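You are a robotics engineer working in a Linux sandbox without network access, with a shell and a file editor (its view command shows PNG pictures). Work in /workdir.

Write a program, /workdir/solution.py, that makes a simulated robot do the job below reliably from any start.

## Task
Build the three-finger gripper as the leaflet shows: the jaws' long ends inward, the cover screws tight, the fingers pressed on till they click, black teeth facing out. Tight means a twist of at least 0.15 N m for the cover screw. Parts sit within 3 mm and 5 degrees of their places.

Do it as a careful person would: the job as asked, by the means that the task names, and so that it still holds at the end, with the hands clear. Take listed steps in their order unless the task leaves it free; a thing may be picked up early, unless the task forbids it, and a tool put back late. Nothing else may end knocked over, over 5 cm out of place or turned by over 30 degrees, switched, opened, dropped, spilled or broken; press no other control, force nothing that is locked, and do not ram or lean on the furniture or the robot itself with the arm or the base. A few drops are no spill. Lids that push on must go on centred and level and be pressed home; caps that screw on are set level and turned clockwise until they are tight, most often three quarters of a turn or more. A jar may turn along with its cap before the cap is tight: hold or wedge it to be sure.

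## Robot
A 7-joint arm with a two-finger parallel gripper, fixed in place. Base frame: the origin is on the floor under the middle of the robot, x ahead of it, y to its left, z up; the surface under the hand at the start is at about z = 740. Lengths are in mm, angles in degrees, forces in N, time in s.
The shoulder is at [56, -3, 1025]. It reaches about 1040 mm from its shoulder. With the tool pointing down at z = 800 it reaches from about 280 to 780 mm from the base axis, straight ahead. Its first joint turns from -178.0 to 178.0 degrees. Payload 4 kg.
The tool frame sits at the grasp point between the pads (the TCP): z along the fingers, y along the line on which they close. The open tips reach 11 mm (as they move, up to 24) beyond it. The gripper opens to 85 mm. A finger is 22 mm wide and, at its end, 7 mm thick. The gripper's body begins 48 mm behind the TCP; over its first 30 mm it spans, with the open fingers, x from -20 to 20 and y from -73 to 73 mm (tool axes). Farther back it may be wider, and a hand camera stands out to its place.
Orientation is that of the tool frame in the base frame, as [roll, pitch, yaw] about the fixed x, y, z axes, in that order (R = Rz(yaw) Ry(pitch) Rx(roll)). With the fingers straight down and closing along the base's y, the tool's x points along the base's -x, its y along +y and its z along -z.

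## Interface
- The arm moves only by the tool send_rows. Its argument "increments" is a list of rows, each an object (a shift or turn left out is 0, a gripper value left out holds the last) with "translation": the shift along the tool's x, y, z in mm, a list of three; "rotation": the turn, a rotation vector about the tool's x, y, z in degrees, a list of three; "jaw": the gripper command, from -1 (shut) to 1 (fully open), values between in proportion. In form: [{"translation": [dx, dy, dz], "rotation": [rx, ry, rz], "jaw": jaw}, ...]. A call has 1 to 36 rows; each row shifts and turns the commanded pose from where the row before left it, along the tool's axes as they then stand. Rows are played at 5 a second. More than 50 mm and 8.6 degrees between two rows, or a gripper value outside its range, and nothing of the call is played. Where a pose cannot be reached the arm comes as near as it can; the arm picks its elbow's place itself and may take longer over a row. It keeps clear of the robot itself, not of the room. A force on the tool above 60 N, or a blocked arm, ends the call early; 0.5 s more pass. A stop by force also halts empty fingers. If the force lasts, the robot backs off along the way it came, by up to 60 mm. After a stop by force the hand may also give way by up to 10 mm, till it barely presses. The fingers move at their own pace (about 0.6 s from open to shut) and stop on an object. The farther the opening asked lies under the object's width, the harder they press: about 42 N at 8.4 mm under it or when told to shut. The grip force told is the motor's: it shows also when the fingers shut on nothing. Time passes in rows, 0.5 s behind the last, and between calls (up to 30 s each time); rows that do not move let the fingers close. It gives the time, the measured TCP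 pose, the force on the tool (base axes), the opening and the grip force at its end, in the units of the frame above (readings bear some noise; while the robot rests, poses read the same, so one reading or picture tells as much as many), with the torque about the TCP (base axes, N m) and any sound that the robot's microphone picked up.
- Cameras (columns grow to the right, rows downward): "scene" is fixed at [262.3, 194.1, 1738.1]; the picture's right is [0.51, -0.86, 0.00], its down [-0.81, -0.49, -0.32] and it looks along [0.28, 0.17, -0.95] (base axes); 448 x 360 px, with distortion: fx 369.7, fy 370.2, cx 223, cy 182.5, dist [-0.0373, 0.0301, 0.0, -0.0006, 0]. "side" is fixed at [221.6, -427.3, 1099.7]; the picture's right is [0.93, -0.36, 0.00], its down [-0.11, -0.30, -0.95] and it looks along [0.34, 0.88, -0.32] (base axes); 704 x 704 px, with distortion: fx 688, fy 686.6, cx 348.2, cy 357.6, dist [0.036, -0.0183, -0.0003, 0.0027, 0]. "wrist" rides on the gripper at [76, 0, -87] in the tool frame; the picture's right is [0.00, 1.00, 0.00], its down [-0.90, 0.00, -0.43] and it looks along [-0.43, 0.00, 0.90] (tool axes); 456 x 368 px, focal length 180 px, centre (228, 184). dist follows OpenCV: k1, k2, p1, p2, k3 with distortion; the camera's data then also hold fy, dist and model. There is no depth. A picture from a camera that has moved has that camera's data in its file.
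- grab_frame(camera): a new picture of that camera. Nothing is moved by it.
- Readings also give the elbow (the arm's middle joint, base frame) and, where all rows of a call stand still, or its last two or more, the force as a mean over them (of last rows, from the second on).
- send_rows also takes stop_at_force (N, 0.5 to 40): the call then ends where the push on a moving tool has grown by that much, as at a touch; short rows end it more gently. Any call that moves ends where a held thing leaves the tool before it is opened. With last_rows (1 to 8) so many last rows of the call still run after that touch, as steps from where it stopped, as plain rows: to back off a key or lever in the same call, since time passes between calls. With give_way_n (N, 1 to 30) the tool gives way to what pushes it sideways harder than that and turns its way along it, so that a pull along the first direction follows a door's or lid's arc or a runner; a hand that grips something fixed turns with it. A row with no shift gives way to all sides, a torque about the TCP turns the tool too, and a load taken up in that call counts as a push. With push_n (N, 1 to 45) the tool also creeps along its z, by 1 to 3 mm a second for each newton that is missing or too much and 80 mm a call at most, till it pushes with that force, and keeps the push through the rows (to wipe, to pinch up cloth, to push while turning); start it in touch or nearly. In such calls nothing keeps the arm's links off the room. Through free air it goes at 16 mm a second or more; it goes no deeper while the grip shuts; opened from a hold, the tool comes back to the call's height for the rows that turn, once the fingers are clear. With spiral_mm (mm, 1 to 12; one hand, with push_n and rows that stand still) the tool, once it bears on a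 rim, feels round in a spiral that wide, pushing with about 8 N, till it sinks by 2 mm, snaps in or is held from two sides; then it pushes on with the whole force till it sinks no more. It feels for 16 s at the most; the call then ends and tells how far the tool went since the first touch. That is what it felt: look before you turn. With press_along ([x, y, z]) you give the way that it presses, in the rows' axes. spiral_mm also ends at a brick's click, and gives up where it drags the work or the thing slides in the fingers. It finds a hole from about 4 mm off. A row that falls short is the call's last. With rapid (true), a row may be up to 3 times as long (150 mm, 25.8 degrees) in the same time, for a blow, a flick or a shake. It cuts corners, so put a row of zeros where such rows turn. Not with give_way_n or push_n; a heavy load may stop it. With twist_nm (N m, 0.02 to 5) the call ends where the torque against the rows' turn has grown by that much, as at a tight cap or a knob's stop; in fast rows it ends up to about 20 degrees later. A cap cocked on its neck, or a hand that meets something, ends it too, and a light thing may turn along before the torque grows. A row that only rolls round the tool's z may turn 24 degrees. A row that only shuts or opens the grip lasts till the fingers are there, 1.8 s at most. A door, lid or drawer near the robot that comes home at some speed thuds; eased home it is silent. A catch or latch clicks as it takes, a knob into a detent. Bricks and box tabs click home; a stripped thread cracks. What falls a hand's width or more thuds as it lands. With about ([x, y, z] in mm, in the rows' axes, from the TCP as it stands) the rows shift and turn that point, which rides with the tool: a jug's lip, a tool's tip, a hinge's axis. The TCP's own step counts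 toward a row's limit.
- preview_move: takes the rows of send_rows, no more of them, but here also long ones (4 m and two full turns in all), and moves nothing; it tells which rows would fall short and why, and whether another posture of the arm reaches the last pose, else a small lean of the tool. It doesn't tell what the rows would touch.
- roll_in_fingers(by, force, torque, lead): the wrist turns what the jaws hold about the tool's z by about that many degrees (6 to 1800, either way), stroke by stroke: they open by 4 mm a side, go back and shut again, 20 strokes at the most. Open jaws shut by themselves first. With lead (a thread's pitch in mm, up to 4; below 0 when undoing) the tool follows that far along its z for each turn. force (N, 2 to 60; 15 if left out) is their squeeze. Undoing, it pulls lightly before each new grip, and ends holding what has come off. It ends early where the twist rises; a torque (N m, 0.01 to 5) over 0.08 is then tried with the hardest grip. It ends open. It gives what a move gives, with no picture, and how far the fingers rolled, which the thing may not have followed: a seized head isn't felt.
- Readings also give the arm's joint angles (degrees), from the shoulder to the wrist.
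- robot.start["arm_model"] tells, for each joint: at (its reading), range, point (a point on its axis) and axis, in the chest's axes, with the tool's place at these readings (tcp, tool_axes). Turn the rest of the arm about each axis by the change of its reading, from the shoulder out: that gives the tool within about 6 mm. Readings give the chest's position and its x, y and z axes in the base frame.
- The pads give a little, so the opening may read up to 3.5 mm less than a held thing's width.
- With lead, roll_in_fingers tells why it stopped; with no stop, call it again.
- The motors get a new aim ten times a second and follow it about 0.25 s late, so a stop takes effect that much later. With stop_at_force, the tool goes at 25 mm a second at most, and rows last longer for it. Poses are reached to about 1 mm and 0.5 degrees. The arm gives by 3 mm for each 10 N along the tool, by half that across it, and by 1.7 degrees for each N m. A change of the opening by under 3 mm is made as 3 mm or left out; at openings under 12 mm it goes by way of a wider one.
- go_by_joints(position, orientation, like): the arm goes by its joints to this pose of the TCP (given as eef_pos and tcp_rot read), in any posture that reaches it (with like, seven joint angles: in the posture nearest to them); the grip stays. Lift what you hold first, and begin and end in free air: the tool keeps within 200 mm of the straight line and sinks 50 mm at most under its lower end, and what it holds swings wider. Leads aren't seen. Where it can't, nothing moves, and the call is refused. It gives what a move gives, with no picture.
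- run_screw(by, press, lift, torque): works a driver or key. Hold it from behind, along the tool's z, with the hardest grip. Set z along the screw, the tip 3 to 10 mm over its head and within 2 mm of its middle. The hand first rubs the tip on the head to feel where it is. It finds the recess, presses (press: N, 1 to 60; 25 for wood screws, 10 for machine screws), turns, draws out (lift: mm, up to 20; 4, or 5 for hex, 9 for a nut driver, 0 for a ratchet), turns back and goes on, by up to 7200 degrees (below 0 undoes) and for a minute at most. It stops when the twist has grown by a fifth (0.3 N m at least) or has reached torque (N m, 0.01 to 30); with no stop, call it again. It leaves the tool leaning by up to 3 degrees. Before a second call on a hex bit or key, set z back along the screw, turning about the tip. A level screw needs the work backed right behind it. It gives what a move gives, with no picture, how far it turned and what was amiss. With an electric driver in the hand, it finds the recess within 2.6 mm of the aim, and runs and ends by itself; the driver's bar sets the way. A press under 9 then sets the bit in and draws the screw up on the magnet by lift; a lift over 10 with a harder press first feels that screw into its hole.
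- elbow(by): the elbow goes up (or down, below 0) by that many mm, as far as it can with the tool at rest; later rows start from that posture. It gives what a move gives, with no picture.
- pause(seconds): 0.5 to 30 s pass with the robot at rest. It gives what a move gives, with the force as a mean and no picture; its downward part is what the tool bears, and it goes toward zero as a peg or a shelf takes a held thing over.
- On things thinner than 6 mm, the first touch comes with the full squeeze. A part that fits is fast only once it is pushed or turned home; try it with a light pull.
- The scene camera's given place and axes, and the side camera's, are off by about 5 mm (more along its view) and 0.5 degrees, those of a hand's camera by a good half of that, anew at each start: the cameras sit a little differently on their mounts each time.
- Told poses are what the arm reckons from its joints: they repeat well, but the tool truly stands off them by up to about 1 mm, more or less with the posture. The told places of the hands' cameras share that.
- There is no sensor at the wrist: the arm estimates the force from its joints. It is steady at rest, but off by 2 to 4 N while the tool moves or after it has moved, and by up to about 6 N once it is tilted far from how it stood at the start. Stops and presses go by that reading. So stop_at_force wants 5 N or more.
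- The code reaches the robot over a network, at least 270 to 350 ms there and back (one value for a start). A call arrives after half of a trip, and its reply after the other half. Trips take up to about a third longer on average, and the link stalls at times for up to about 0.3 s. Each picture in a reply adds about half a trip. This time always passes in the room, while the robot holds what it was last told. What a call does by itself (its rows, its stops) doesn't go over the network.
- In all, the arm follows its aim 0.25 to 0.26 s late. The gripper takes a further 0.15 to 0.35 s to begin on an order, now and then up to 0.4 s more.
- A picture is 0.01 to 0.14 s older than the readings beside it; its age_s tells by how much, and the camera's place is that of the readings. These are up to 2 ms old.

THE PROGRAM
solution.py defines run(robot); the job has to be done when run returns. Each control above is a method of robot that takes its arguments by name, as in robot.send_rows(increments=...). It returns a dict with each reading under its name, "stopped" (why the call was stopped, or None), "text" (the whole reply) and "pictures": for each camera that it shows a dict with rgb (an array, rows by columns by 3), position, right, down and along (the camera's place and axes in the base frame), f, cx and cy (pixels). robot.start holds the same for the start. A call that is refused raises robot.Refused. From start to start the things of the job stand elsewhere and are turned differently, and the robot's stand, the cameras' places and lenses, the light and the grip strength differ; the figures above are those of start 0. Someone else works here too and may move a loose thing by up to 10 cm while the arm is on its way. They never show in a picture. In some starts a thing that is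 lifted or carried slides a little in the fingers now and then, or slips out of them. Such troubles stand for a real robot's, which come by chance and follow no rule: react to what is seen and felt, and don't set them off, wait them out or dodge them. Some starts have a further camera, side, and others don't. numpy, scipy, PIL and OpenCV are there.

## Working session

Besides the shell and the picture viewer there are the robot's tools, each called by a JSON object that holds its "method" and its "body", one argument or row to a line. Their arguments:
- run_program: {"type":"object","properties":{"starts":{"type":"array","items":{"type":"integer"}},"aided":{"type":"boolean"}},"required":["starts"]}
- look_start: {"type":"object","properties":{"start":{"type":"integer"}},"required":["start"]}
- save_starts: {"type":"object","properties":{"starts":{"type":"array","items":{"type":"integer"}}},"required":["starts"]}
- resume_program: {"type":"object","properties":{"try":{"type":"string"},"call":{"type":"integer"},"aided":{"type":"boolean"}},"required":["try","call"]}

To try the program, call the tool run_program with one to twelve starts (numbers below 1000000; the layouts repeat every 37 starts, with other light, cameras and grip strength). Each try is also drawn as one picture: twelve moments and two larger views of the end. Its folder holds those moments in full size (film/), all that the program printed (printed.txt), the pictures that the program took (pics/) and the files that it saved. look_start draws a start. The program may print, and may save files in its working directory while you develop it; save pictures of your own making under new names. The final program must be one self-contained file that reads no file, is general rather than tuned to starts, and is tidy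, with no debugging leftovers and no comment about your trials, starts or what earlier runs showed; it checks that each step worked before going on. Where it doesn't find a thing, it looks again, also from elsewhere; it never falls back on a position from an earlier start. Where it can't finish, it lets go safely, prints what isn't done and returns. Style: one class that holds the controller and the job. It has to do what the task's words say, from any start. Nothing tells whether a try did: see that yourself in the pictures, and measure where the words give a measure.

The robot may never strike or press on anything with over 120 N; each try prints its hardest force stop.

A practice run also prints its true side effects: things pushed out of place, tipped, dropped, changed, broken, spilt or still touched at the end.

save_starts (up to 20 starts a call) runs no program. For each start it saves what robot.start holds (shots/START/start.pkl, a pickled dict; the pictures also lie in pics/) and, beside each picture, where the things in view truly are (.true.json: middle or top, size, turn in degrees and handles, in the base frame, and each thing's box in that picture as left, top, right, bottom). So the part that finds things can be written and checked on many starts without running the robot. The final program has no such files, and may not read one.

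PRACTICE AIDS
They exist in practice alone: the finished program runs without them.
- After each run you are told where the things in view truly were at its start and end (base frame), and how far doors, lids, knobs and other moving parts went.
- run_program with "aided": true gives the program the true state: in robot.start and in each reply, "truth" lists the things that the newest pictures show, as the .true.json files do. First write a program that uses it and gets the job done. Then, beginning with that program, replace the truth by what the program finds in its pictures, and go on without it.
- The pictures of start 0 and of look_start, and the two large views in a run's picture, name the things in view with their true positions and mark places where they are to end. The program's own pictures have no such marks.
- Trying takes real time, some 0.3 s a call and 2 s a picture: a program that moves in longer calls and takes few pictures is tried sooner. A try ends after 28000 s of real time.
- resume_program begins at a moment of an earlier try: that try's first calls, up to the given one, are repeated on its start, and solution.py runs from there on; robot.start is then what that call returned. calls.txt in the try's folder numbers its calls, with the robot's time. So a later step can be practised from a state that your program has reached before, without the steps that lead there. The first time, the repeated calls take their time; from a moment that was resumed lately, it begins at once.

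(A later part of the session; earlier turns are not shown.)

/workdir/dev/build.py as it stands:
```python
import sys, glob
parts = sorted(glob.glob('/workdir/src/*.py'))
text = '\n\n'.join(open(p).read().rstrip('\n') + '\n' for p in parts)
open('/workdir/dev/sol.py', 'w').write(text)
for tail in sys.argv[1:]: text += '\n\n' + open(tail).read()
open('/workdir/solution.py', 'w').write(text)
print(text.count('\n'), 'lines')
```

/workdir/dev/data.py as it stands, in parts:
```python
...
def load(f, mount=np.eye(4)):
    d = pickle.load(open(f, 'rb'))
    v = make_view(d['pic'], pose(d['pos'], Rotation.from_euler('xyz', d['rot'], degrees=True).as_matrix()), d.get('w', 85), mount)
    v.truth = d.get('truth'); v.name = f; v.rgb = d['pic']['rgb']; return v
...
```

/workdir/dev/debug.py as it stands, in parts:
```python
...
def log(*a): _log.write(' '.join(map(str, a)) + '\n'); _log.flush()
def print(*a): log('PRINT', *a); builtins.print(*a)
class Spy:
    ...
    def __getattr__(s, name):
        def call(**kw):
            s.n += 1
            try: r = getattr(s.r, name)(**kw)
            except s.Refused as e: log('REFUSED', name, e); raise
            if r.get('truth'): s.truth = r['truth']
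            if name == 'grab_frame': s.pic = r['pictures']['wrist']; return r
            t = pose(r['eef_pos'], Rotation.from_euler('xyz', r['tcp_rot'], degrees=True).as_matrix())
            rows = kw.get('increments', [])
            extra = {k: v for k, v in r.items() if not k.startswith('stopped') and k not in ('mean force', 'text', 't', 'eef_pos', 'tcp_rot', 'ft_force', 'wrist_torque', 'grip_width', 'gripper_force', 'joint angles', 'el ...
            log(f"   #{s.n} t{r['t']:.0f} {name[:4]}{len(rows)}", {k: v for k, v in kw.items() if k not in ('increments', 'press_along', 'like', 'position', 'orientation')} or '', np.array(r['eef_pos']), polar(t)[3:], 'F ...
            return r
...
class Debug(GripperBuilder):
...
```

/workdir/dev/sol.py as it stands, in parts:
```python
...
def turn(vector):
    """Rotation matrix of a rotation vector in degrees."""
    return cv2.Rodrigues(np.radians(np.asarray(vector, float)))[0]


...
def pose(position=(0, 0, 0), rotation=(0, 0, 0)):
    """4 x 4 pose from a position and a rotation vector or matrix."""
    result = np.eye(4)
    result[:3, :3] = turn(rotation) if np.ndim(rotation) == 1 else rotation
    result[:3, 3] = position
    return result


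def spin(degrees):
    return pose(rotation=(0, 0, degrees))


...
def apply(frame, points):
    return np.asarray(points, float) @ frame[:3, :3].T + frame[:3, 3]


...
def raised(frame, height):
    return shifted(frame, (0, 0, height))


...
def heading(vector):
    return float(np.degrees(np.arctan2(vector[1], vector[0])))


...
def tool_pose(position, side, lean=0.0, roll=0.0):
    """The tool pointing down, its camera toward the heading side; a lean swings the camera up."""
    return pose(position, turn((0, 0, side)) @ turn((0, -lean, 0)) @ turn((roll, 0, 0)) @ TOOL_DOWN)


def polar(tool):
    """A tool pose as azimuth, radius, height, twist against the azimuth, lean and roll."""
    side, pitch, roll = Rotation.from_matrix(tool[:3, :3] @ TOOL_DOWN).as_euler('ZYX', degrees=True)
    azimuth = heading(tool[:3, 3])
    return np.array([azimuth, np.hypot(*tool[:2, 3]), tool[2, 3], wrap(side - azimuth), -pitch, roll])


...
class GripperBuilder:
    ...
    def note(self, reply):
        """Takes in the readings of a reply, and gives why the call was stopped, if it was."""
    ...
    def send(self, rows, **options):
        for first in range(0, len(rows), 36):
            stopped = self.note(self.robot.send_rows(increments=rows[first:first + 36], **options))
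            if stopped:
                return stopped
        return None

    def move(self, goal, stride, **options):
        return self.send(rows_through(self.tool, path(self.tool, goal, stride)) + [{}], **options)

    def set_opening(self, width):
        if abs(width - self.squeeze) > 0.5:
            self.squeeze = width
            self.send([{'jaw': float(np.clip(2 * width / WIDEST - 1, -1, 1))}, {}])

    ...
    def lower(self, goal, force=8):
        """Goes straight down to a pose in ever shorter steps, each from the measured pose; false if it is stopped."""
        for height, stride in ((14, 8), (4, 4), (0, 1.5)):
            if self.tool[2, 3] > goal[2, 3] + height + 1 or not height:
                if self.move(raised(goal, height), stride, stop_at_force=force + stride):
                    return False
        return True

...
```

```bash
cd /workdir && cat > dev/e1.py <<'E'
SKIP=False
exec(open('/workdir/dev/debug.py').read()) if False else None
def experiment(robot):
    g = Debug.__new__(Debug); g.robot = Spy(robot); g.held=None; g.clicks=0; g.squeeze=0; g.bench=None
    g.fixed, g.racked, g.loose, g.seated, g.tight = [], [], [], [], []
    g.note(robot.start)
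    def screws():
        r = g.robot.grab_frame(camera='wrist'); return [t for t in r['truth'] if t['name'].endswith('screw')]
    S = screws(); log(S)
    for k, t in enumerate(S):
        c = np.array(t['centre'])
        def yaw():
            T = screws(); u = min(T, key=lambda u: np.linalg.norm(np.subtract(u['centre'], c))); return u['yaw'], u['centre']
        tool = tool_pose((c[0], c[1], 843.4), heading(c))
        g.move(pose((*g.tool[:2,3], 885), g.tool[:3,:3]), 10); g.move(raised(tool, 40), 20); g.set_opening(21); g.lower(tool)
        log('START', yaw())
        for i in range(5):
            st = g.note(g.robot.roll_in_fingers(by=720, force=15, torque=(0.06, 0.08, 0.18)[k], lead=0.01)); log('ROLLED', st, yaw(), g.reply['wrist_torque'], g.reply['text'][:300] if st else '')
            if st: break
            g.move(pose((*g.tool[:2,3], 843.4), g.tool[:3,:3]), 2)
        g.squeeze = 0; g.set_opening(21)
        g.move(tool @ spin(-60), 2); g.move(tool @ spin(-60), 2)
        log('OPEN', g.reply['wrist_torque'], yaw())
        g.set_opening(0); log('SHUT', g.reply['wrist_torque'], g.reply['gripper_force'], yaw())
        for i in range(16):
            g.send([{'rotation': [0, 0, 2]}] * 3 + [{}]); log('STEP', round(polar(g.tool)[3],1), g.reply['wrist_torque'], yaw())
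        g.set_opening(21); log('OPEN', g.reply['wrist_torque'], yaw())
def run(robot):
    try: experiment(robot)
    except Exception: log(traceback.format_exc())
E
sed -i '2d' dev/e1.py; python3 dev/build.py dev/debug.py dev/e1.py
```

```text
1448 lines
```

{"method": "resume_program", "body": {
  "try": "runs/017_start34",
  "call": 286,
  "aided": true
}}

```text
start 34: the program ran to its end; ended at 1033 s after 155 calls; force stops 0; side effects: none; picture: runs/018_start34/film.png
truly, at the start (base frame, mm): gripper piston middle [507.0, 537.0, 772.0], turned -150.0 degrees; bronze gland ring middle [443.0, 671.0, 744.0], turned 81.0 degrees; wedge cone middle [635.0, 618.0, 747.0], turned -140.0 degrees; gripper cover middle [422.0, 330.0, 750.0], turned 61.0 degrees; base jaw middle [810.0, 145.0, 757.0], turned 57.0 degrees; base jaw middle [319.0, 132.0, 757.0], turned -76.0 degrees; base jaw middle [526.0, -48.0, 757.0], turned 90.0 degrees; gripper finger middle [442.0, 187.0, 750.0], turned 73.0 degrees; cover screw middle [700.0, 142.0, 773.0], turned -90.0 degrees; gripper finger middle [342.0, 203.0, 750.0], turned -104.0 degrees; cover screw middle [700.0, 106.0, 773.0], turned -90.0 degrees; gripper finger middle [514.0, 112.0, 750.0], turned -153.0 degrees; cover screw middle [700.0, 70.0, 773.0], turned -90.0 degrees; yellow t-handle hex key middle [700.0, 8.0, 800.0], turned -180.0 degrees
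truly, at the end (base frame, mm): gripper piston middle [575.0, 300.0, 804.0], turned -150.0 degrees; bronze gland ring middle [575.0, 300.0, 794.0], turned 53.0 degrees; wedge cone middle [575.0, 300.0, 804.0], turned -143.0 degrees; gripper cover middle [575.0, 299.0, 822.0], turned 30.0 degrees; base jaw middle [557.0, 332.0, 815.0], turned 120.0 degrees; base jaw middle [611.0, 300.0, 815.0], turned 0.0 degrees; base jaw middle [557.0, 269.0, 815.0], turned -120.0 degrees; gripper finger middle [442.0, 187.0, 750.0], turned 73.0 degrees; cover screw middle [597.0, 338.0, 821.0], turned -154.0 degrees; gripper finger middle [342.0, 203.0, 750.0], turned -104.0 degrees; cover screw middle [531.0, 300.0, 820.0], turned 35.0 degrees; gripper finger middle [514.0, 112.0, 750.0], turned -153.0 degrees; cover screw middle [597.0, 262.0, 815.0], turned -136.0 degrees; yellow t-handle hex key middle [700.0, 8.0, 800.0], turned -180.0 degrees; gripper leaflet middle [846.0, 429.0, 873.0], turned -77.0 degrees
```

```bash
cd /workdir && grep -v "send[0-9]" runs/018_start34/log.txt | cut -c1-260 | sed -E "s/\{'by': 720, 'force': 15, //"
```

```text
[{'name': 'cover screw', 'centre': [597.0, 338.0, 822.0], 'size': [13.0, 13.0, 22.0], 'yaw': -120.0, 'tilt': 0, 'foot_top_z': [811.0, 833.0]}, {'name': 'cover screw', 'centre': [531.0, 300.0, 822.0], 'size': [13.0, 13.0, 22.0], 'yaw': -61.0, 'tilt': 0, 'foot_t
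START (-120.0, [597.0, 338.0, 822.0])
   #9 t610 roll0 'torque': 0.06, 'lead': 0.01} [598.4 338.1 843. ] [-60.2   0.2   0.3] F [ 1.5 -1.7  0.9] w 19.5 q [ 22.  58.  70. -52.] the twist at the wrist rose to the torque asked for {'fingers rolled': 273.0, 'strokes': 4}
ROLLED the twist at the wrist rose to the torque asked for (-60.0, [597.0, 338.0, 821.0]) [0.42, 0.04, -0.06] t: 609.8
eef_pos: [598.4, 338.1, 843.0]
tcp_rot: [-179.7, -0.2, -30.7]
ft_force: [1.5, -1.7, 0.9]
mean force: [1.54, -1.66, 0.83]
wrist_torque: [0.42, 0.04, -0.06]
grip_width: 19.5
gripper_force: 0.1
joint angles: [41.3, 55.2, 22.2, 58.1, -19.3, 69.5, -51.9]
elbow: [324.9, 224.0, 1263.2]
chest posit
OPEN [0.25, 0.39, 0.01] (-60.0, [597.0, 338.0, 821.0])
SHUT [0.3, 0.16, 0.04] 25.5 (-60.0, [597.0, 338.0, 821.0])
STEP 54.4 [0.24, -0.2, -0.06] (-65.0, [597.0, 338.0, 821.0])
STEP 48.3 [0.26, -0.18, -0.01] (-71.0, [597.0, 338.0, 821.0])
STEP 42.0 [0.28, 0.26, -0.07] (-77.0, [597.0, 338.0, 821.0])
STEP 36.3 [0.41, 0.3, -0.13] (-83.0, [597.0, 338.0, 821.0])
STEP 30.1 [0.07, 0.29, 0.02] (-89.0, [597.0, 338.0, 821.0])
STEP 24.2 [0.24, 0.27, -0.01] (-95.0, [597.0, 338.0, 821.0])
STEP 18.2 [0.41, 0.06, 0.02] (-101.0, [597.0, 338.0, 821.0])
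STEP 11.9 [0.41, 0.13, -0.16] (-107.0, [597.0, 338.0, 821.0])
STEP 6.0 [0.14, 0.41, -0.13] (-113.0, [597.0, 338.0, 821.0])
STEP -0.0 [0.25, 0.3, -0.08] (-119.0, [597.0, 338.0, 821.0])
STEP -5.8 [0.44, 0.15, -0.06] (-125.0, [597.0, 338.0, 821.0])
STEP -11.8 [0.45, 0.1, 0.1] (-131.0, [597.0, 338.0, 821.0])
STEP -17.8 [0.18, 0.24, 0.13] (-136.0, [597.0, 338.0, 821.0])
STEP -23.9 [0.2, 0.18, 0.04] (-142.0, [597.0, 338.0, 821.0])
STEP -29.8 [0.34, 0.29, -0.09] (-148.0, [597.0, 338.0, 821.0])
STEP -36.0 [0.35, 0.26, 0.12] (-154.0, [597.0, 338.0, 821.0])
OPEN [0.34, 0.33, 0.03] (-154.0, [597.0, 338.0, 821.0])
START (-61.0, [531.0, 300.0, 822.0])
   #57 t708 roll0 'torque': 0.08, 'lead': 0.01} [532.1 300.7 842.9] [-108.7   -0.3    0.2] F [ 3.  -1.1 -0.6] w 19.5 q [ 27.  80.  59. -95.] the twist at the wrist rose to the torque asked for {'fingers rolled': 523.0, 'strokes': 5}
ROLLED the twist at the wrist rose to the torque asked for (132.0, [531.0, 300.0, 821.0]) [0.13, 0.34, 0.32] t: 708.4
eef_pos: [532.1, 300.7, 842.9]
tcp_rot: [-179.8, 0.3, -79.2]
ft_force: [3.0, -1.1, -0.6]
mean force: [3.0, -1.13, -0.58]
wrist_torque: [0.13, 0.34, 0.32]
grip_width: 19.5
gripper_force: 0.1
joint angles: [47.1, 46.3, 27.3, 79.5, -22.9, 59.4, -94.6]
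elbow: [273.1, 220.0, 1313.1]
chest positi
OPEN [0.37, 0.01, 0.11] (132.0, [531.0, 300.0, 821.0])
SHUT [0.27, 0.12, 0.15] 25.6 (132.0, [531.0, 300.0, 821.0])
STEP 53.9 [0.34, -0.1, 0.17] (126.0, [531.0, 300.0, 821.0])
STEP 48.0 [0.68, 0.19, 0.16] (120.0, [531.0, 300.0, 821.0])
STEP 42.2 [0.11, 0.37, 0.24] (114.0, [531.0, 300.0, 821.0])
STEP 35.9 [0.07, 0.02, 0.0] (107.0, [531.0, 300.0, 821.0])
STEP 29.9 [0.24, 0.2, -0.01] (101.0, [531.0, 300.0, 821.0])
STEP 24.1 [-0.01, -0.26, 0.08] (95.0, [531.0, 300.0, 821.0])
STEP 18.0 [0.15, 0.02, 0.19] (89.0, [531.0, 300.0, 820.0])
STEP 11.9 [0.11, 0.19, 0.23] (83.0, [531.0, 300.0, 820.0])
STEP 6.2 [0.06, -0.01, -0.12] (77.0, [531.0, 300.0, 820.0])
STEP 0.2 [0.24, 0.18, -0.14] (71.0, [531.0, 300.0, 820.0])
STEP -6.1 [0.29, 0.08, 0.16] (65.0, [531.0, 300.0, 820.0])
STEP -11.8 [0.09, 0.22, 0.02] (59.0, [531.0, 300.0, 820.0])
STEP -18.1 [0.33, 0.05, 0.07] (52.0, [531.0, 300.0, 820.0])
STEP -23.9 [0.09, 0.23, -0.15] (47.0, [531.0, 300.0, 820.0])
STEP -30.1 [0.49, 0.22, -0.06] (41.0, [531.0, 300.0, 820.0])
STEP -35.6 [0.34, 0.54, 0.08] (35.0, [531.0, 300.0, 820.0])
OPEN [0.29, 0.33, 0.11] (35.0, [531.0, 300.0, 820.0])
START (-117.0, [597.0, 262.0, 822.0])
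   #105 t832 roll0 'torque': 0.18, 'lead': 0.01} [598.  262.1 843. ] [-56.6  -0.3   0.4] F [ 2.3 -2.  -0.4] w 19.5 q [ 10.  69.  62. -53.]  {'fingers rolled': 596.0, 'strokes': 8}
ROLLED None (-66.0, [597.0, 262.0, 820.0]) [0.25, 0.23, 0.04] 
   #108 t900 roll0 'torque': 0.18, 'lead': 0.01} [598.1 262.1 843.3] [-77.5  -0.2   0.3] F [ 3.6 -0.7 -0.2] w 19.8 q [ 14.  69.  63. -72.]  {'fingers rolled': 562.0, 'strokes': 7}
ROLLED None (8.0, [597.0, 262.0, 818.0]) [0.15, 0.46, 0.11] 
   #111 t961 roll0 'torque': 0.18, 'lead': 0.01} [598.1 261.6 843.2] [-77.9  -0.2   0.9] F [ 1.3 -1.5  0. ] w 20.8 q [ 14.  70.  62. -72.]  {'fingers rolled': 720.0, 'strokes': 6}
ROLLED None (25.0, [597.0, 262.0, 815.0]) [0.3, 0.09, -0.14] 
   #114 t990 roll0 'torque': 0.18, 'lead': 0.01} [597.9 261.8 843.1] [-30.2   0.5   0.7] F [ 1.3 -1.9  0.5] w 19.8 q [  2.  69.  61. -31.] the twist at the wrist rose to the torque asked for {'fingers rolled': 175.0, 'strokes': 4}
ROLLED the twist at the wrist rose to the torque asked for (-131.0, [597.0, 262.0, 815.0]) [0.37, 0.12, 0.05] t: 989.5
eef_pos: [597.9, 261.8, 843.1]
tcp_rot: [-179.3, -0.5, -6.6]
ft_force: [1.3, -1.9, 0.5]
mean force: [1.97, -1.35, 0.13]
wrist_torque: [0.37, 0.12, 0.05]
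grip_width: 19.8
gripper_force: 0.1
joint angles: [26.5, 48.9, 1.8, 69.4, -2.0, 60.9, -31.0]
elbow: [346.1, 137.0, 1300.9]
chest position:
OPEN [0.0, 0.43, -0.03] (-131.0, [597.0, 262.0, 815.0])
SHUT [0.05, 0.3, -0.07] 25.6 (-131.0, [597.0, 262.0, 815.0])
STEP 54.2 [0.31, 0.16, 0.16] (-131.0, [597.0, 262.0, 815.0])
STEP 48.5 [0.13, 0.03, 0.23] (-133.0, [597.0, 262.0, 815.0])
STEP 42.7 [0.15, 0.02, 0.14] (-133.0, [597.0, 262.0, 815.0])
STEP 36.5 [0.08, 0.25, 0.19] (-134.0, [597.0, 262.0, 815.0])
STEP 30.4 [0.25, 0.11, 0.13] (-134.0, [597.0, 262.0, 815.0])
STEP 24.0 [0.21, 0.06, 0.13] (-134.0, [597.0, 262.0, 815.0])
STEP 18.2 [0.26, -0.04, 0.03] (-134.0, [597.0, 262.0, 815.0])
STEP 12.2 [0.14, 0.25, -0.1] (-134.0, [597.0, 262.0, 815.0])
STEP 6.1 [0.18, 0.16, 0.07] (-134.0, [597.0, 262.0, 815.0])
STEP -0.1 [0.33, 0.28, 0.04] (-134.0, [597.0, 262.0, 815.0])
STEP -6.0 [0.33, 0.12, 0.04] (-134.0, [597.0, 262.0, 815.0])
STEP -11.7 [0.35, 0.05, 0.18] (-134.0, [597.0, 262.0, 815.0])
STEP -17.6 [0.23, 0.39, 0.28] (-135.0, [597.0, 262.0, 815.0])
STEP -23.9 [0.14, 0.12, 0.3] (-135.0, [597.0, 262.0, 815.0])
STEP -29.7 [-0.1, 0.27, 0.17] (-135.0, [597.0, 262.0, 815.0])
STEP -35.6 [0.24, 0.11, 0.03] (-136.0, [597.0, 262.0, 815.0])
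OPEN [0.16, 0.18, -0.06] (-136.0, [597.0, 262.0, 815.0])
```

```bash
cd /workdir; head -5 runs/017_start34/calls.txt | cut -c1-300; ls runs/017_start34 | grep -v "^v"; cd dev; python3 - <<'E'
import pickle,glob,numpy as np
for r in sorted(glob.glob('/workdir/runs/017_*')):
    seq={}
    for f in sorted(glob.glob(r+'/v*.pkl')):
        for t in pickle.load(open(f,'rb'))['truth'] or []:
            if t['name'].endswith('screw') and 814<t['centre'][2]<823:
                k=tuple((np.array(t['centre'][:2])/20).round()); L=seq.setdefault(k,[]); e=(t['centre'][2],t['yaw'])
                if not L or L[-1]!=e: L.append(e)
    print(r[-8:],[ (L[0],L[-1],(([l for l in L if l[0]>820] or L)[-1][1]-L[-1][1])%360) for L in seq.values()])
E
```

```text
1 7.8 s go_by_joints
2 9.4 s send_rows
3 10.4 s send_rows
4 10.7 s grab_frame
5 15.9 s send_rows
bench.dat
calls.txt
film
film.png
log.txt
pics
printed.txt
solution.py
7_start0 []
_start10 []
_start14 [((822.0, -105.0), (815.0, -124.0), 19.0), ((822.0, -75.0), (815.0, -109.0), 34.0), ((822.0, -30.0), (815.0, -49.0), 19.0)]
_start15 []
_start19 [((822.0, -89.0), (815.0, -116.0), 27.0), ((822.0, -60.0), (815.0, -82.0), 22.0), ((822.0, -119.0), (815.0, -143.0), 24.0)]
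_start25 [((822.0, -150.0), (815.0, -170.0), 20.0), ((822.0, -120.0), (822.0, -120.0), 0.0), ((822.0, -44.0), (822.0, -44.0), 0.0)]
_start28 [((822.0, -90.0), (815.0, -109.0), 19.0), ((822.0, -60.0), (815.0, -68.0), 8.0), ((822.0, -120.0), (815.0, -142.0), 22.0)]
_start31 [((822.0, -90.0), (815.0, -111.0), 21.0), ((822.0, -59.0), (815.0, -78.0), 19.0), ((822.0, -119.0), (815.0, -141.0), 22.0)]
_start34 [((822.0, -120.0), (815.0, -136.0), 16.0), ((822.0, -61.0), (822.0, -61.0), 0.0), ((822.0, -117.0), (822.0, -117.0), 0.0)]
_start35 [((822.0, -90.0), (815.0, -109.0), 19.0), ((822.0, -59.0), (815.0, -78.0), 19.0), ((822.0, -120.0), (815.0, -144.0), 24.0)]
7_start6 [((822.0, -121.0), (815.0, -128.0), 7.0), ((822.0, -62.0), (815.0, -74.0), 12.0), ((822.0, -119.0), (815.0, -152.0), 33.0)]
7_start7 [((822.0, -120.0), (815.0, -139.0), 19.0), ((822.0, -61.0), (815.0, -77.0), 16.0), ((822.0, -59.0), (815.0, -82.0), 23.0)]
```

```bash
cd /workdir && grep -l "run_screw\|recess" runs/0*/printed.txt runs/0*/calls.txt 2>/dev/null; grep -h -i -B6 -A6 "recess" runs/01[0-2]*/printed.txt | cut -c1-330 | head -60; ls dev/m*.py; grep -n -i -B14 -A8 "run_screw" dev/m*.py | cut -c1-220 | head -70
```

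```text
runs/008_start0/printed.txt
runs/008_start0/calls.txt
dev/m1.py
dev/m2.py
dev/m3.py
dev/mosaic.py
dev/mosaic2.py
```

```bash
cd /workdir && cut -c1-420 runs/008_start0/printed.txt | tail -32; grep -n "def run" -A45 runs/008_start0/solution.py | cut -c1-200 | tail -50
```

```text
 t 212.7 pos [450.6, 99.9, 920.0] err [ 0.6 -0.1  0. ] [-0.1  0.2 -0. ] F [-1.7, 0.2, -1.3] T [-0.16, -0.38, 0.09] w 60.0 0.1 q [2.8, 22.2, -15.3, 105.1, 7.1, 53.9, 8.8]
grip t 219.8 pos [420.2, 48.8, 770.8] err [-0.8 -0.2 -0.3] [-0.1 -0.1 -0.1] F [-1.6, 0.9, 0.1] T [-0.17, -0.23, 0.24] w 29.6 41.8 q [-2.1, 36.0, -13.2, 121.8, 19.4, 24.2, 33.4]
STOP stopped in row 18: the force on the tool changed by as much as was asked; the commanded pose now lies on the row's line, as far along as the tool got
cover down t 230.8 pos [575.1, 299.9, 842.7] err [0. 0. 0.] [0. 0. 0.] F [-0.8, -0.4, -1.2] T [-0.03, -0.23, 0.34] w 29.6 41.8 q [27.4, 49.4, -5.5, 68.8, 4.9, 61.9, -24.3]
   T gripper cover [576.0, 300.0, 822.0] -90.0 0 [812.0, 832.0] {}
   T base jaw [557.0, 331.0, 815.0] 120.0 0 [798.0, 832.0] {}
   T base jaw [611.0, 300.0, 815.0] 0.0 0 [798.0, 832.0] {}
   T base jaw [557.0, 269.0, 815.0] -120.0 0 [798.0, 832.0] {}
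grip t 245.6 pos [699.6, 141.7, 802.3] err [-0.4 -0.3  0.5] [ 0.3  0.2 -0.1] F [-0.2, 0.9, 1.5] T [-0.05, 0.08, 0.06] w 11.2 42.3 q [11.1, 60.4, -3.0, 52.3, 2.5, 67.4, -13.7]
STOP stopped in row 15: the force on the tool changed by as much as was asked; the commanded pose now lies on the row's line, as far along as the tool got
screw down t 255.8 pos [530.4, 299.9, 852.3] err [0. 0. 0.] [0. 0. 0.] F [-0.8, -0.4, 0.6] T [0.17, -0.09, 0.23] w 11.2 41.5 q [30.5, 44.0, -3.1, 78.0, 2.1, 58.1, -34.0]
   T cover screw [531.0, 300.0, 822.0] -90.0 0 [811.0, 833.0] {}
{'stopped': None, 't': 317.4, 'eef_pos': [531.3, 300.2, 849.4], 'tcp_rot': [179.9, 0.4, -160.8], 'ft_force': [-1.2, -0.6, -0.5], 'mean force': [-1.2, -0.71, -0.48], 'wrist_torque': [0.01, -0.22, 0.09], 'grip_width': 18.4, 'gripper_force': 0.0, 'joint angles': [53.5, 48.2, 39.8, 79.8, -32.4, 63.1, -169.5], 'fingers rolled': 880.0, 'strokes': 6}
   T cover screw [531.0, 300.0, 819.0] 109.0 0 [808.0, 830.0] {}
{'stopped': None, 't': 388.4, 'eef_pos': [530.7, 300.2, 847.1], 'tcp_rot': [-179.6, 0.6, -161.0], 'ft_force': [-0.5, -0.7, -0.4], 'mean force': [-0.54, -0.54, -0.3], 'wrist_torque': [-0.06, -0.04, 0.08], 'grip_width': 18.4, 'gripper_force': 0.1, 'joint angles': [54.5, 48.7, 41.0, 80.1, -33.1, 63.0, -169.4], 'fingers rolled': 900.0, 'strokes': 6}
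   T cover screw [531.0, 300.0, 816.0] -71.0 0 [805.0, 827.0] {}
grip t 406.8 pos [699.9, 105.5, 802.3] err [-0.1 -0.5  0.5] [-0.1 -0.2 -0.3] F [-1.3, 0.5, 2.1] T [-0.02, -0.26, 0.07] w 11.2 42.0 q [10.8, 59.0, 3.7, 55.2, -3.4, 65.7, -7.7]
STOP stopped in row 16: the force on the tool changed by as much as was asked; the commanded pose now lies on the row's line, as far along as the tool got
screw down t 417.7 pos [596.6, 261.7, 852.0] err [0. 0. 0.] [0. 0. 0.] F [-1.0, 1.4, 0.3] T [-0.12, -0.15, 0.3] w 11.6 41.5 q [34.1, 49.2, 16.9, 68.3, -14.2, 64.5, -76.6]
   T cover screw [531.0, 300.0, 816.0] -71.0 0 [805.0, 827.0] {}
   T cover screw [597.0, 262.0, 822.0] -150.0 0 [811.0, 833.0] {}
grip t 432.1 pos [700.1, 7.5, 861.9] err [ 0.1 -0.5  0.2] [-0.2 -0.1 -0.3] F [-0.8, 0.0, 0.5] T [-0.15, -0.18, 0.15] w 18.0 42.2 q [2.1, 54.1, 3.6, 54.3, -2.9, 71.5, 0.6]
{'stopped': 'the bit has found no recess', 't': 501.8, 'eef_pos': [592.2, 257.1, 936.0], 'tcp_rot': [-177.6, -1.3, 125.2], 'ft_force': [-1.4, 0.1, -1.3], 'mean force': [-2.1, -0.27, 2.94], 'wrist_torque': [-0.12, -0.17, 0.04], 'grip_width': 18.0, 'gripper_force': 41.8, 'joint angles': [3.0, 58.4, -63.6, 57.0, 47.8, 90.1, 73.6], 'turned': 0.0}
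   T cover screw [531.0, 300.0, 816.0] -71.0 0 [805.0, 827.0] {}
   T cover screw [597.0, 262.0, 822.0] -149.0 0 [811.0, 833.0] {}
key back t 513.4 pos [700.1, 8.2, 862.0] err [0.1 0.2 3.3] [ 0.1 -0.1  0.1] F [-1.0, -0.2, 4.0] T [0.01, -0.09, 0.15] w 18.0 41.6 q [-13.6, 59.7, -39.4, 53.2, 34.3, 76.5, -17.7]
STOP stopped in row 2: the force on the tool passed its limit at 64 N (the readings are from after the stop); the commanded pose is now the measured one
grip t 535.3 pos [584.7, 233.2, 819.5] err [1.6 6.7 6.4] [-0.  -0.4  0.3] F [-3.1, 4.8, 9.4] T [-0.05, -0.2, 0.06] w 29.9 27.1 q [1.5, 52.1, -38.2, 80.9, 32.4, 53.2, -47.2]
STOP stopped in row 12: the force on the tool changed by as much as was asked; the commanded pose now lies on the row's line, as far along as the tool got
[{'name': 'gripper finger', 'centre': [684.0, 424.0, 750.0], 'size': [28.0, 22.0, 56.0], 'yaw': -157.0, 'tilt': 93, 'foot_top_z': [738.0, 763.0]}, {'name': 'gripper finger', 'centre': [584.0, 205.0, 750.0], 'size': [28.0, 22.0, 56.0], 'yaw': -93.0, 'tilt': 93, 'foot_top_z': [738.0, 763.0]}, {'name': 'gripper finger', 'centre': [678.0, 268.0, 750.0], 'size': [28.0, 22.0, 56.0], 'yaw': -143.0, 'tilt': 93, 'foot_top_z':
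68:def run(robot):
69-    a = Arm(robot); a.last = robot.send_rows(increments=[{}]); a.sync()
70-    a.go([430, 60, 900], D(-170))
71-    a.joints([450, 100, 920], D(-150), [10, 20, 0, 90, 0, 70, 20]); a.show()
72-    S = np.array([221.6, -427.3, 1099.7]) + 230 * np.array([0.3361, 0.8846, -0.3232])
73-    def at(xy, z, w): return np.array([*xy, z]) - a.R[:, 2] * tip(w)
74-    u = lambda d: np.array([np.cos(np.radians(d)), np.sin(np.radians(d))])
75-    def pick(xy, z, w, R, op=None, nm=None, up=860):
76-        a.go([a.p[0], a.p[1], max(a.p[2], up + 24)]); 
77-        a.go(np.array([*xy, up + 10]) - R[:, 2] * tip(w), R, jaw=(op or w + 20) / 42.5 - 1)
78-        if nm: a.go(at(xy, z + 50, w)); a.still(); a.snap(nm + '_table')
79-        a.go(at(xy, z + 20, w)); a.go(at(xy, z, w), step=8); a.grip(0, 2); a.show('grip'); a.go(at(xy, up, w))
80-    def say(r): print({k: v for k, v in r.items() if k not in ('text', 'truth', 'pictures', 'chest axes', 'chest position', 'elbow')})
81-    H = np.array((575, 300))
82-    pick((421, 49), 748, 30, D(-120)); a.go(at(H, 856, 30), D(-171)); a.still(); a.snap('cover_over'); a.go(at(H, 848, 30)); a.touch(36, 8, 2); a.show('cover down'); a.grip(44); a.go(at(H, 880, 30)
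83-    for k, y in enumerate((142, 106)):
84-        pick((700, y), 778, 13, D(-180), 26, nm=f'screw{k}')
85-        P = H + 44 * u((180, 300)[k])
86-        a.go(at(P, 850, 13), D((-180, -240)[k])); a.still(); a.snap(f'screw{k}_over'); a.go(at(P, 839, 13), step=5); a.touch(20, 6, 1); a.show('screw down'); tr(a, 'screw')
87-        if k == 0:
88-            for i in range(2):
89-                r = robot.roll_in_fingers(by=1800, force=15, torque=0.3, lead=1.25); say(r); a.last = r; a.sync(); tr(a, 'screw')
90-        a.grip(26); a.go(at(P, 880, 13)); a.still(); a.snap(f'screw{k}_done')
91-    a.go([600, 100, 920], D(-180))
92-    pick((700, 8), 838, 18, D(-180), up=930)
93-    a.go(at(P, 940, 18), D(-200)); a.go(at(P, 838 + 94, 18)); a.still(); a.snap('key_over'); a.snap('key_over_s', 'side')
94-    r = robot.run_screw(by=7200, press=10, lift=5, torque=0.4); say(r); a.last = r; a.sync(); tr(a, 'screw')
95-    a.go(a.p + [0, 0, 30]); a.go(at((700, 8), 940, 18), D(-180)); a.go(at((700, 8), 880, 18), step=10); a.touch(45, 8, 3); a.show('key back'); a.grip(50); a.go(a.p + [0, 0, 60])
96-    a.go([500, 200, 920], D(-183))
97-    pick((584, 205 + 18), 744, 28, D(-93 - 90), 50, nm='finger')
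98-    a.go([450, 100, 920], D(-110.8))
99-    for i, R in enumerate([D(-110.8), D(-110.8, 40), D(-110.8, -40), D(-200.8), D(-200.8, 40)]):
100-        a.go(S + [0, 0, 40], R); a.still(); a.snap(f'finger_s{i}', 'side')
101-    a.go(S + [0, 0, 40], D(-180)); a.go([480, -80, 900], D(-180)); a.go(at((480, -80), 750, 28)); a.touch(12, 6); a.grip(50); a.go([480, -80, 850])
102-    for i, (y, l) in enumerate(((-180, 0), (-180, -25), (-260, 0), (-180, 15), (-90, 0))):
103-        a.go(*a.look([480, -80, 750], 155, y, l)); a.still(); a.snap(f'finger_v{i}')
104-    print([t for t in a.snap('x')['truth'] if 'finger' in t['name']])
105-    a.go([480, -80, 950])
```

```bash
cd /workdir && ls runs/008_start0 | grep -i key; python3 - <<'E'
import cv2,glob,numpy as np,pickle,json
r='runs/008_start0/'
a=cv2.imread(glob.glob(r+'key_over.png')[0]); b=cv2.imread(r+'key_over_s.png'); print(a.shape,b.shape)
A=cv2.resize(a[130:330,128:328],None,fx=3.5,fy=3.5,interpolation=cv2.INTER_CUBIC); B=cv2.resize(b[220:420,280:480],None,fx=3.5,fy=3.5,interpolation=cv2.INTER_CUBIC)
cv2.imwrite('view/a.png',np.hstack([A,B]))
d=pickle.load(open('runs/017_start34/v008.pkl','rb'))
for n in range(1,12):
    print([t for t in pickle.load(open(f'runs/017_start34/v{n:03d}.pkl','rb'))['truth'] if 'key' in t['name']][:1]) if n==7 else 0
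E
```

```text
key_over.pkl
key_over.png
key_over_s.pkl
key_over_s.png
(368, 456, 3) (704, 704, 3)
[{'name': 'yellow t-handle hex key', 'centre': [700.0, 8.0, 800.0], 'size': [76.0, 18.0, 112.0], 'yaw': -180.0, 'tilt': 0, 'foot_top_z': [744.0, 856.0]}]
```

View /workdir/view/a.png

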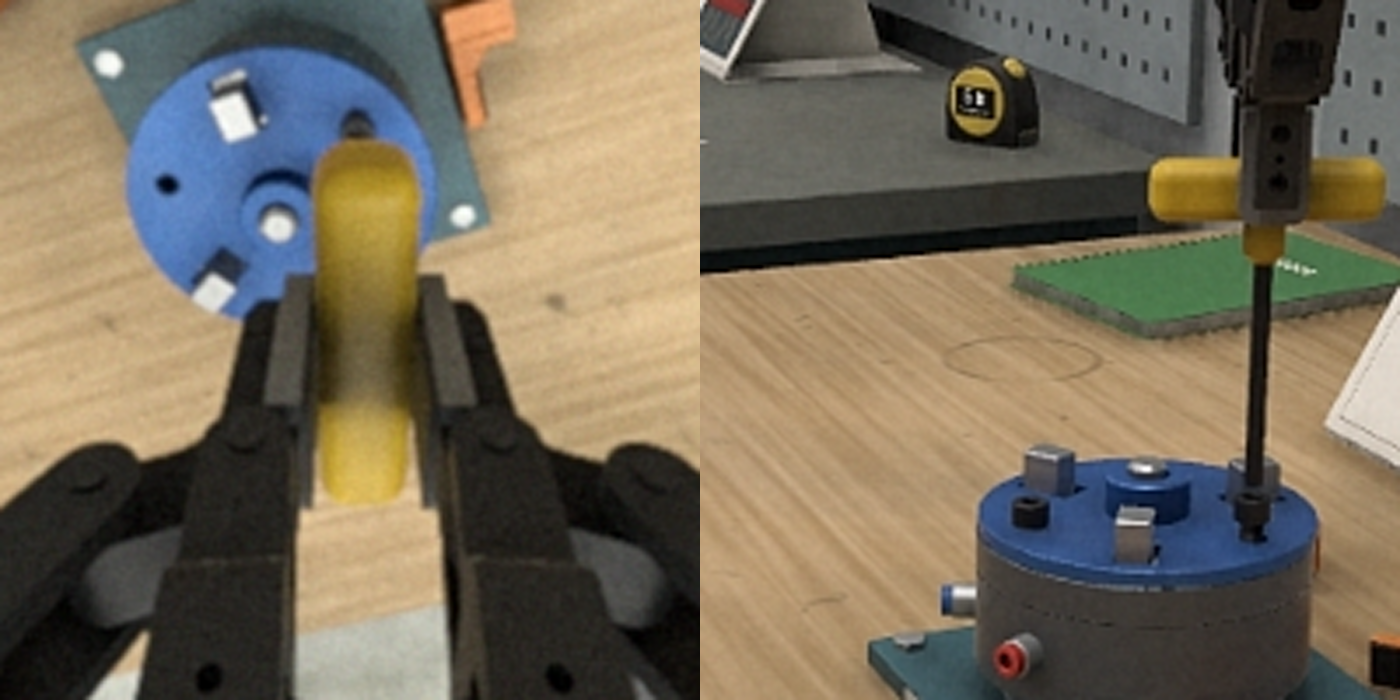

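View /workdir/view/rack.png

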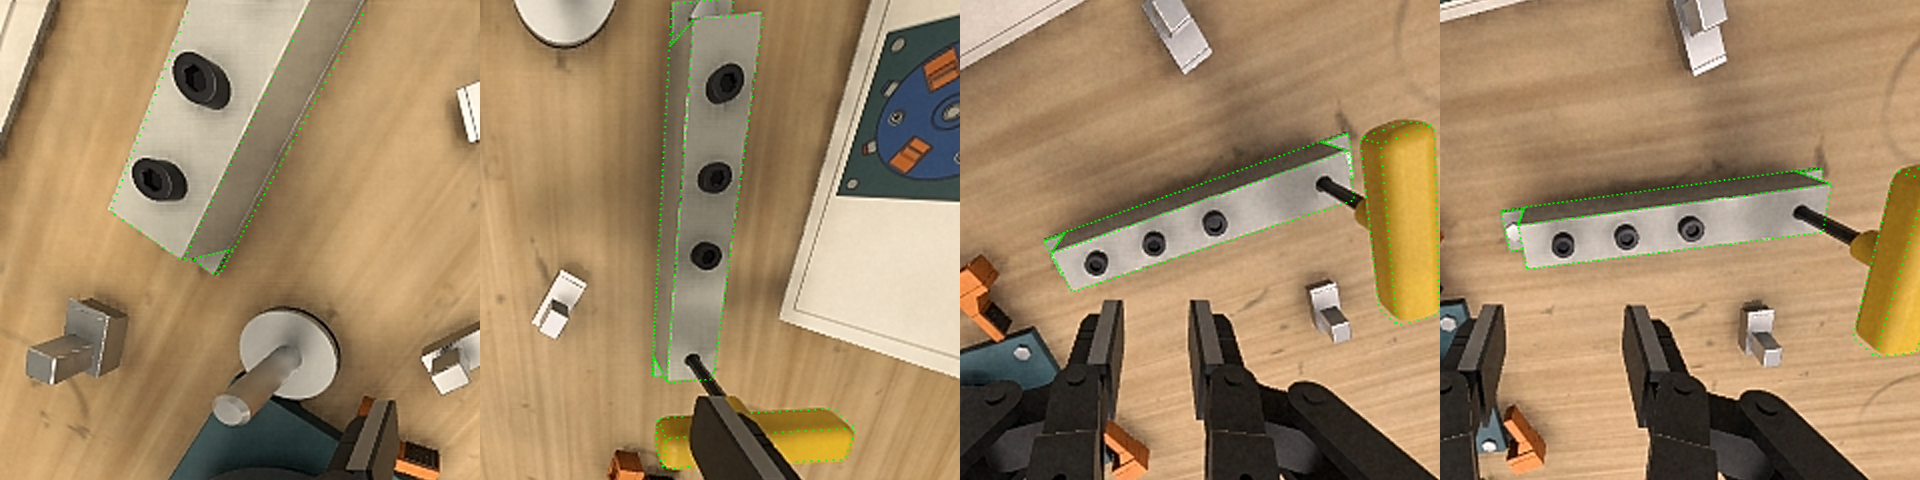

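```bash
cd /workdir && tail -2 runs/018_start34/calls.txt; cat > dev/e0.py <<'E'
SKIP=False
def bare(robot):
    g = Debug.__new__(Debug); g.robot = Spy(robot); g.held=None; g.clicks=0; g.squeeze=-5; g.bench=None; g.mount=np.eye(4)
    g.fixed, g.racked, g.loose, g.seated, g.tight = [], [], [], [], []
    g.note(robot.start); return g
def run(robot):
    try: experiment(bare(robot))
    except Exception: log(traceback.format_exc())
E
cat > dev/e2.py <<'E'
def experiment(g):
    def state(c, tag=''):
        T = g.robot.r.grab_frame(camera='side')['truth']
        s = min((t for t in T if t['name'].endswith('screw')), key=lambda u: np.linalg.norm(np.subtract(u['centre'][:2], c)))
        k = [t for t in T if 'key' in t['name']]
        log('STATE', tag, 'screw', s['centre'], s['yaw'], 'key', [(t['centre'], t['yaw'], t['tilt']) for t in k], 'held at', apply(g.tool, (0, 0, TCP - 800)), round(heading(g.tool[:3, 0]), 1), 'T', g.reply['wrist_torque'], g.reply['gripper_force'])
    TCP = 855.0
    g.move(raised(g.tool, 80), 15); g.set_opening(32)
    tool = tool_pose((700, 8, TCP), 0)
    g.move(raised(tool, 70), 25); g.lower(tool); g.set_opening(0); c = (597, 262); state(c, 'gripped')
    g.move(raised(g.tool, 45), 6); g.move(raised(tool, 115), 15); state(c, 'lifted')
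    for c, top, press in (((597, 262), 826, 5), ((531, 300), 831, 10)):
        over = tool_pose((*c, top + TCP - 744 + 5), heading(c))
        g.move(raised(over, 15), 20); g.lower(over); state(c, 'over')
        for torque in (0.5, 1.0):
            st = g.note(g.robot.run_screw(by=3000, press=press, lift=5, torque=torque)); state(c, f'ran {torque} {st}'); log(g.reply['text'][-400:])
            g.move(raised(g.tool, 10), 5); g.move(raised(over, 3), 5); g.lower(over); state(c, 'over')
E
python3 dev/build.py dev/debug.py dev/e0.py dev/e2.py
```

```text
440 1032.6 s send_rows
441 1032.9 s grab_frame
1446 lines
```

{"method": "resume_program", "body": {
  "try": "runs/018_start34",
  "call": 441,
  "aided": true
}}

```text
start 34: the program ran to its end; ended at 1264 s after 45 calls; force stops 0; side effects: gr key is still touched; picture: runs/019_start34/film.png
truly, at the start (base frame, mm): gripper piston middle [507.0, 537.0, 772.0], turned -150.0 degrees; bronze gland ring middle [443.0, 671.0, 744.0], turned 81.0 degrees; wedge cone middle [635.0, 618.0, 747.0], turned -140.0 degrees; gripper cover middle [422.0, 330.0, 750.0], turned 61.0 degrees; base jaw middle [810.0, 145.0, 757.0], turned 57.0 degrees; base jaw middle [319.0, 132.0, 757.0], turned -76.0 degrees; base jaw middle [526.0, -48.0, 757.0], turned 90.0 degrees; gripper finger middle [442.0, 187.0, 750.0], turned 73.0 degrees; cover screw middle [700.0, 142.0, 773.0], turned -90.0 degrees; gripper finger middle [342.0, 203.0, 750.0], turned -104.0 degrees; cover screw middle [700.0, 106.0, 773.0], turned -90.0 degrees; gripper finger middle [514.0, 112.0, 750.0], turned -153.0 degrees; cover screw middle [700.0, 70.0, 773.0], turned -90.0 degrees; yellow t-handle hex key middle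 [700.0, 8.0, 800.0], turned -180.0 degrees
truly, at the end (base frame, mm): gripper piston middle [575.0, 300.0, 804.0], turned -150.0 degrees; gripper cover middle [575.0, 299.0, 822.0], turned 30.0 degrees; base jaw middle [557.0, 332.0, 815.0], turned 120.0 degrees; base jaw middle [611.0, 300.0, 815.0], turned 0.0 degrees; base jaw middle [557.0, 269.0, 815.0], turned -120.0 degrees; gripper finger middle [442.0, 187.0, 750.0], turned 73.0 degrees; cover screw middle [597.0, 338.0, 821.0], turned -154.0 degrees; gripper finger middle [342.0, 203.0, 750.0], turned -104.0 degrees; cover screw middle [531.0, 300.0, 816.0], turned -85.0 degrees; gripper finger middle [514.0, 112.0, 750.0], turned -153.0 degrees; cover screw middle [597.0, 262.0, 815.0], turned -157.0 degrees; yellow t-handle hex key middle [531.0, 301.0, 889.0], turned -150.0 degrees; gripper leaflet middle [846.0, 429.0, 873.0], turned -77.0 degrees
```

```bash
cd /workdir && grep -v "send[0-9]" runs/019_start34/log.txt | cut -c1-330 | grep -v "^chest\|^elbow\|^joint"
```

```text
STATE gripped screw [597.0, 262.0, 815.0] -136.0 key [([700.0, 8.0, 800.0], 180.0, 0)] held at [700.    7.6 799.7] -0.2 T [0.19, 0.28, -0.08] 25.8
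STATE lifted screw [597.0, 262.0, 815.0] -136.0 key [([700.0, 8.0, 915.0], 180.0, 1)] held at [699.9   6.9 914.4] -0.2 T [0.42, 0.27, 0.06] 25.9
STATE over screw [597.0, 262.0, 815.0] -136.0 key [([597.0, 263.0, 887.0], -156.0, 0)] held at [597.3 262.4 887.1] 23.9 T [0.36, 0.31, -0.05] 25.6
   #14 t1083 run_0 {'by': 3000, 'press': 5, 'lift': 5, 'torque': 0.5} [596.9 261.6 931.9] [-54.1  -0.1   0.6] F [ 1.9 -0.1  0.6] w 17.9 q [  8.  62.  74. -52.] the grip bears no more twist {'turned': 5.0}
STATE ran 0.5 the grip bears no more twist screw [597.0, 262.0, 815.0] -148.0 key [([597.0, 262.0, 877.0], 150.0, 0)] held at [597.1 262.1 876.9] -30.4 T [0.06, 0.31, 0.07] 25.7
83.2
eef_pos: [596.9, 261.6, 931.9]
tcp_rot: [-179.4, 0.1, -30.4]
ft_force: [1.9, -0.1, 0.6]
wrist_torque: [0.06, 0.31, 0.07]
grip_width: 17.9
gripper_force: 25.7
turned: 5.0
stopped: the grip bears no more twist
STATE over screw [597.0, 262.0, 815.0] -148.0 key [([597.0, 263.0, 888.0], -156.0, 1)] held at [596.5 263.  887.3] 24.0 T [0.33, 0.35, -0.15] 25.9
   #18 t1104 run_0 {'by': 3000, 'press': 5, 'lift': 5, 'torque': 1.0} [596.7 262.7 931.7] [-61.8  -0.1   0.2] F [ 2.1 -0.6  1.6] w 17.9 q [ 10.  62.  75. -59.] the grip bears no more twist {'turned': 5.0}
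STATE ran 1.0 the grip bears no more twist screw [597.0, 262.0, 815.0] -157.0 key [([597.0, 262.0, 877.0], 143.0, 0)] held at [596.7 262.9 876.7] -38.0 T [0.08, 0.2, -0.11] 25.6
4.5
eef_pos: [596.7, 262.7, 931.7]
tcp_rot: [-179.8, 0.1, -38.0]
ft_force: [2.1, -0.6, 1.6]
wrist_torque: [0.08, 0.2, -0.11]
grip_width: 17.9
gripper_force: 25.6
turned: 5.0
stopped: the grip bears no more twist
STATE over screw [597.0, 262.0, 815.0] -157.0 key [([597.0, 263.0, 887.0], -156.0, 0)] held at [596.8 262.6 886.5] 23.5 T [0.11, 0.52, 0.03] 26.2
STATE over screw [531.0, 300.0, 820.0] 35.0 key [([531.0, 301.0, 892.0], -151.0, 0)] held at [531.3 300.3 891.6] 29.1 T [0.31, 0.29, 0.08] 25.5
   #26 t1181 run_0 {'by': 3000, 'press': 10, 'lift': 5, 'torque': 0.5} [531.7 299.3 940.4] [-172.6   -0.5   -0. ] F [ 1.8 -1.   0.2] w 17.9 q [   3.   72.   70. -174.]  {'turned': 451.0}
STATE ran 0.5 None screw [531.0, 300.0, 818.0] 153.0 key [([530.0, 299.0, 886.0], 37.0, 0)] held at [532.1 299.6 885.4] -143.2 T [0.16, 0.21, -0.09] 25.7
t: 1181.1
eef_pos: [531.7, 299.3, 940.4]
tcp_rot: [180.0, 0.5, -143.2]
ft_force: [1.8, -1.0, 0.2]
wrist_torque: [0.16, 0.21, -0.09]
grip_width: 17.9
gripper_force: 25.7
turned: 451.0
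STATE over screw [531.0, 300.0, 818.0] 153.0 key [([532.0, 301.0, 892.0], -150.0, 0)] held at [531.4 300.2 891.4] 29.6 T [0.33, 0.26, 0.09] 26.0
   #30 t1254 run_0 {'by': 3000, 'press': 10, 'lift': 5, 'torque': 1.0} [530.9 300.1 942.4] [-175.5   -1.     0.3] F [ 2.3 -1.   0.4] w 17.9 q [  10.   72.   69. -174.]  {'turned': 291.0}
STATE ran 1.0 None screw [531.0, 300.0, 816.0] -85.0 key [([529.0, 299.0, 884.0], 34.0, 1)] held at [531.9 300.4 887.4] -146.0 T [0.02, 0.14, 0.09] 25.0
t: 1254.0
eef_pos: [530.9, 300.1, 942.4]
tcp_rot: [-179.7, 1.0, -146.0]
ft_force: [2.3, -1.0, 0.4]
wrist_torque: [0.02, 0.14, 0.09]
grip_width: 17.9
gripper_force: 25.0
turned: 291.0
STATE over screw [531.0, 300.0, 816.0] -85.0 key [([531.0, 301.0, 889.0], -150.0, 0)] held at [531.1 300.  892.2] 29.9 T [0.04, 0.15, 0.18] 25.5
```

```bash
cd /workdir && tail -1 runs/019_start34/calls.txt; cat > dev/e3.py <<'E'
def experiment(g):
    rng = np.random.default_rng(0)
    def truth(c):
        T = g.robot.r.grab_frame(camera='side')['truth']
        return min((t for t in T if t['name'].endswith('screw')), key=lambda u: np.linalg.norm(np.subtract(u['centre'][:2], c))), [t for t in T if 'key' in t['name']][0]
    def state(c, tag=''):
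        s, k = truth(c); log('STATE', tag, 'screw', s['centre'], s['yaw'], 'key', k['centre'], k['yaw'], k['tilt'], 'tool', g.tool[:3, 3], round(heading(g.tool[:3, 0]), 1), g.reply['ft_force'], g.opening)
    c = (531, 300); s, k = truth(c); L = g.tool[2, 3] - (k['centre'][2] - 56)
    side = s['yaw'] + 60 * round((heading(c) + 130 - s['yaw']) / 60)
    over = tool_pose((*c, 827 + L + 3), side); g.move(over, 5); g.move(over, 5); state(c, 'over')
    g.move(raised(over, -12), 1, stop_at_force=6); state(c, 'down')
    if g.tool[2, 3] > over[2, 3] - 6: g.send([{}] * 8, push_n=6, spiral_mm=2); state(c, 'spiral')
    g.send([{'rotation': [0, 0, 10], 'translation': [0, 0, 0.035]}] * 25 + [{}]); state(c, 'turned')
    for n in range(3):
        s, k = truth(c); left = (s['yaw'] + 61) % 360
        if left < 20 or left > 300: break
        g.move(raised(g.tool, 10), 2); side = s['yaw'] + 60 * round((heading(c) + 60 - s['yaw']) / 60)
        over = tool_pose((*c, 826 + L + 3), side); g.move(over, 5); g.move(over, 5); g.move(raised(over, -12), 1, stop_at_force=6); state(c, 'down')
        if g.tool[2, 3] > over[2, 3] - 6: g.send([{}] * 8, push_n=6, spiral_mm=2); state(c, 'spiral')
        g.send([{'rotation': [0, 0, (left - 15) / 10]}] * 10 + [{}]); state(c, 'turned')
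    for i in range(36):
        T = []
        for j in range(10):
            g.send([{'rotation': [0, 0, 0.25]}, {}]); T.append(g.reply['wrist_torque'][2])
        s, k = truth(c); log('STEP', s['yaw'], 'key', k['yaw'], k['tilt'], 'tool', round(heading(g.tool[:3, 0]), 1), 'T %.2f +- %.2f' % (np.mean(T), np.std(T) / 3), 'w', g.opening, g.reply['gripper_force'])
        if np.mean(T) > 1.0 or g.opening > 20.5: break
    for i in range(6):
        T = []
        for j in range(10):
            g.send([{'rotation': [0, 0, -0.3]}, {}]); T.append(g.reply['wrist_torque'][2])
        s, k = truth(c); log('BACK', s['yaw'], 'key', k['yaw'], 'tool', round(heading(g.tool[:3, 0]), 1), 'T %.2f +- %.2f' % (np.mean(T), np.std(T) / 3), 'w', g.opening)
    g.move(raised(g.tool, 30), 3); state(c, 'out')
    home = tool_pose((700, 8, 744 + L), 0); g.move(raised(home, 115), 20); g.move(raised(home, 40), 10); g.move(raised(home, 36), 2); g.move(raised(home, 0), 2, stop_at_force=6); state(c, 'home')
    if g.tool[2, 3] > home[2, 3] + 10: g.send([{}] * 8, push_n=6, spiral_mm=4); state(c, 'spiral')
    g.set_opening(32); g.move(raised(home, 90), 15); state(c, 'left')
    tool = tool_pose((597, 262, 843.4), 24); g.move(raised(tool, 90), 20); g.set_opening(21); g.lower(tool); g.set_opening(0)
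    for i in range(16):
        g.send([{'translation': [0, 0, -1]}, {}]); log('PULL', g.tool[2, 3], g.reply['ft_force'], g.opening, g.reply['gripper_force'])
    g.set_opening(21); g.move(raised(g.tool, 60), 10)
E
python3 dev/build.py dev/debug.py dev/e0.py dev/e3.py
```

```text
486 1263.2 s grab_frame
1468 lines
```

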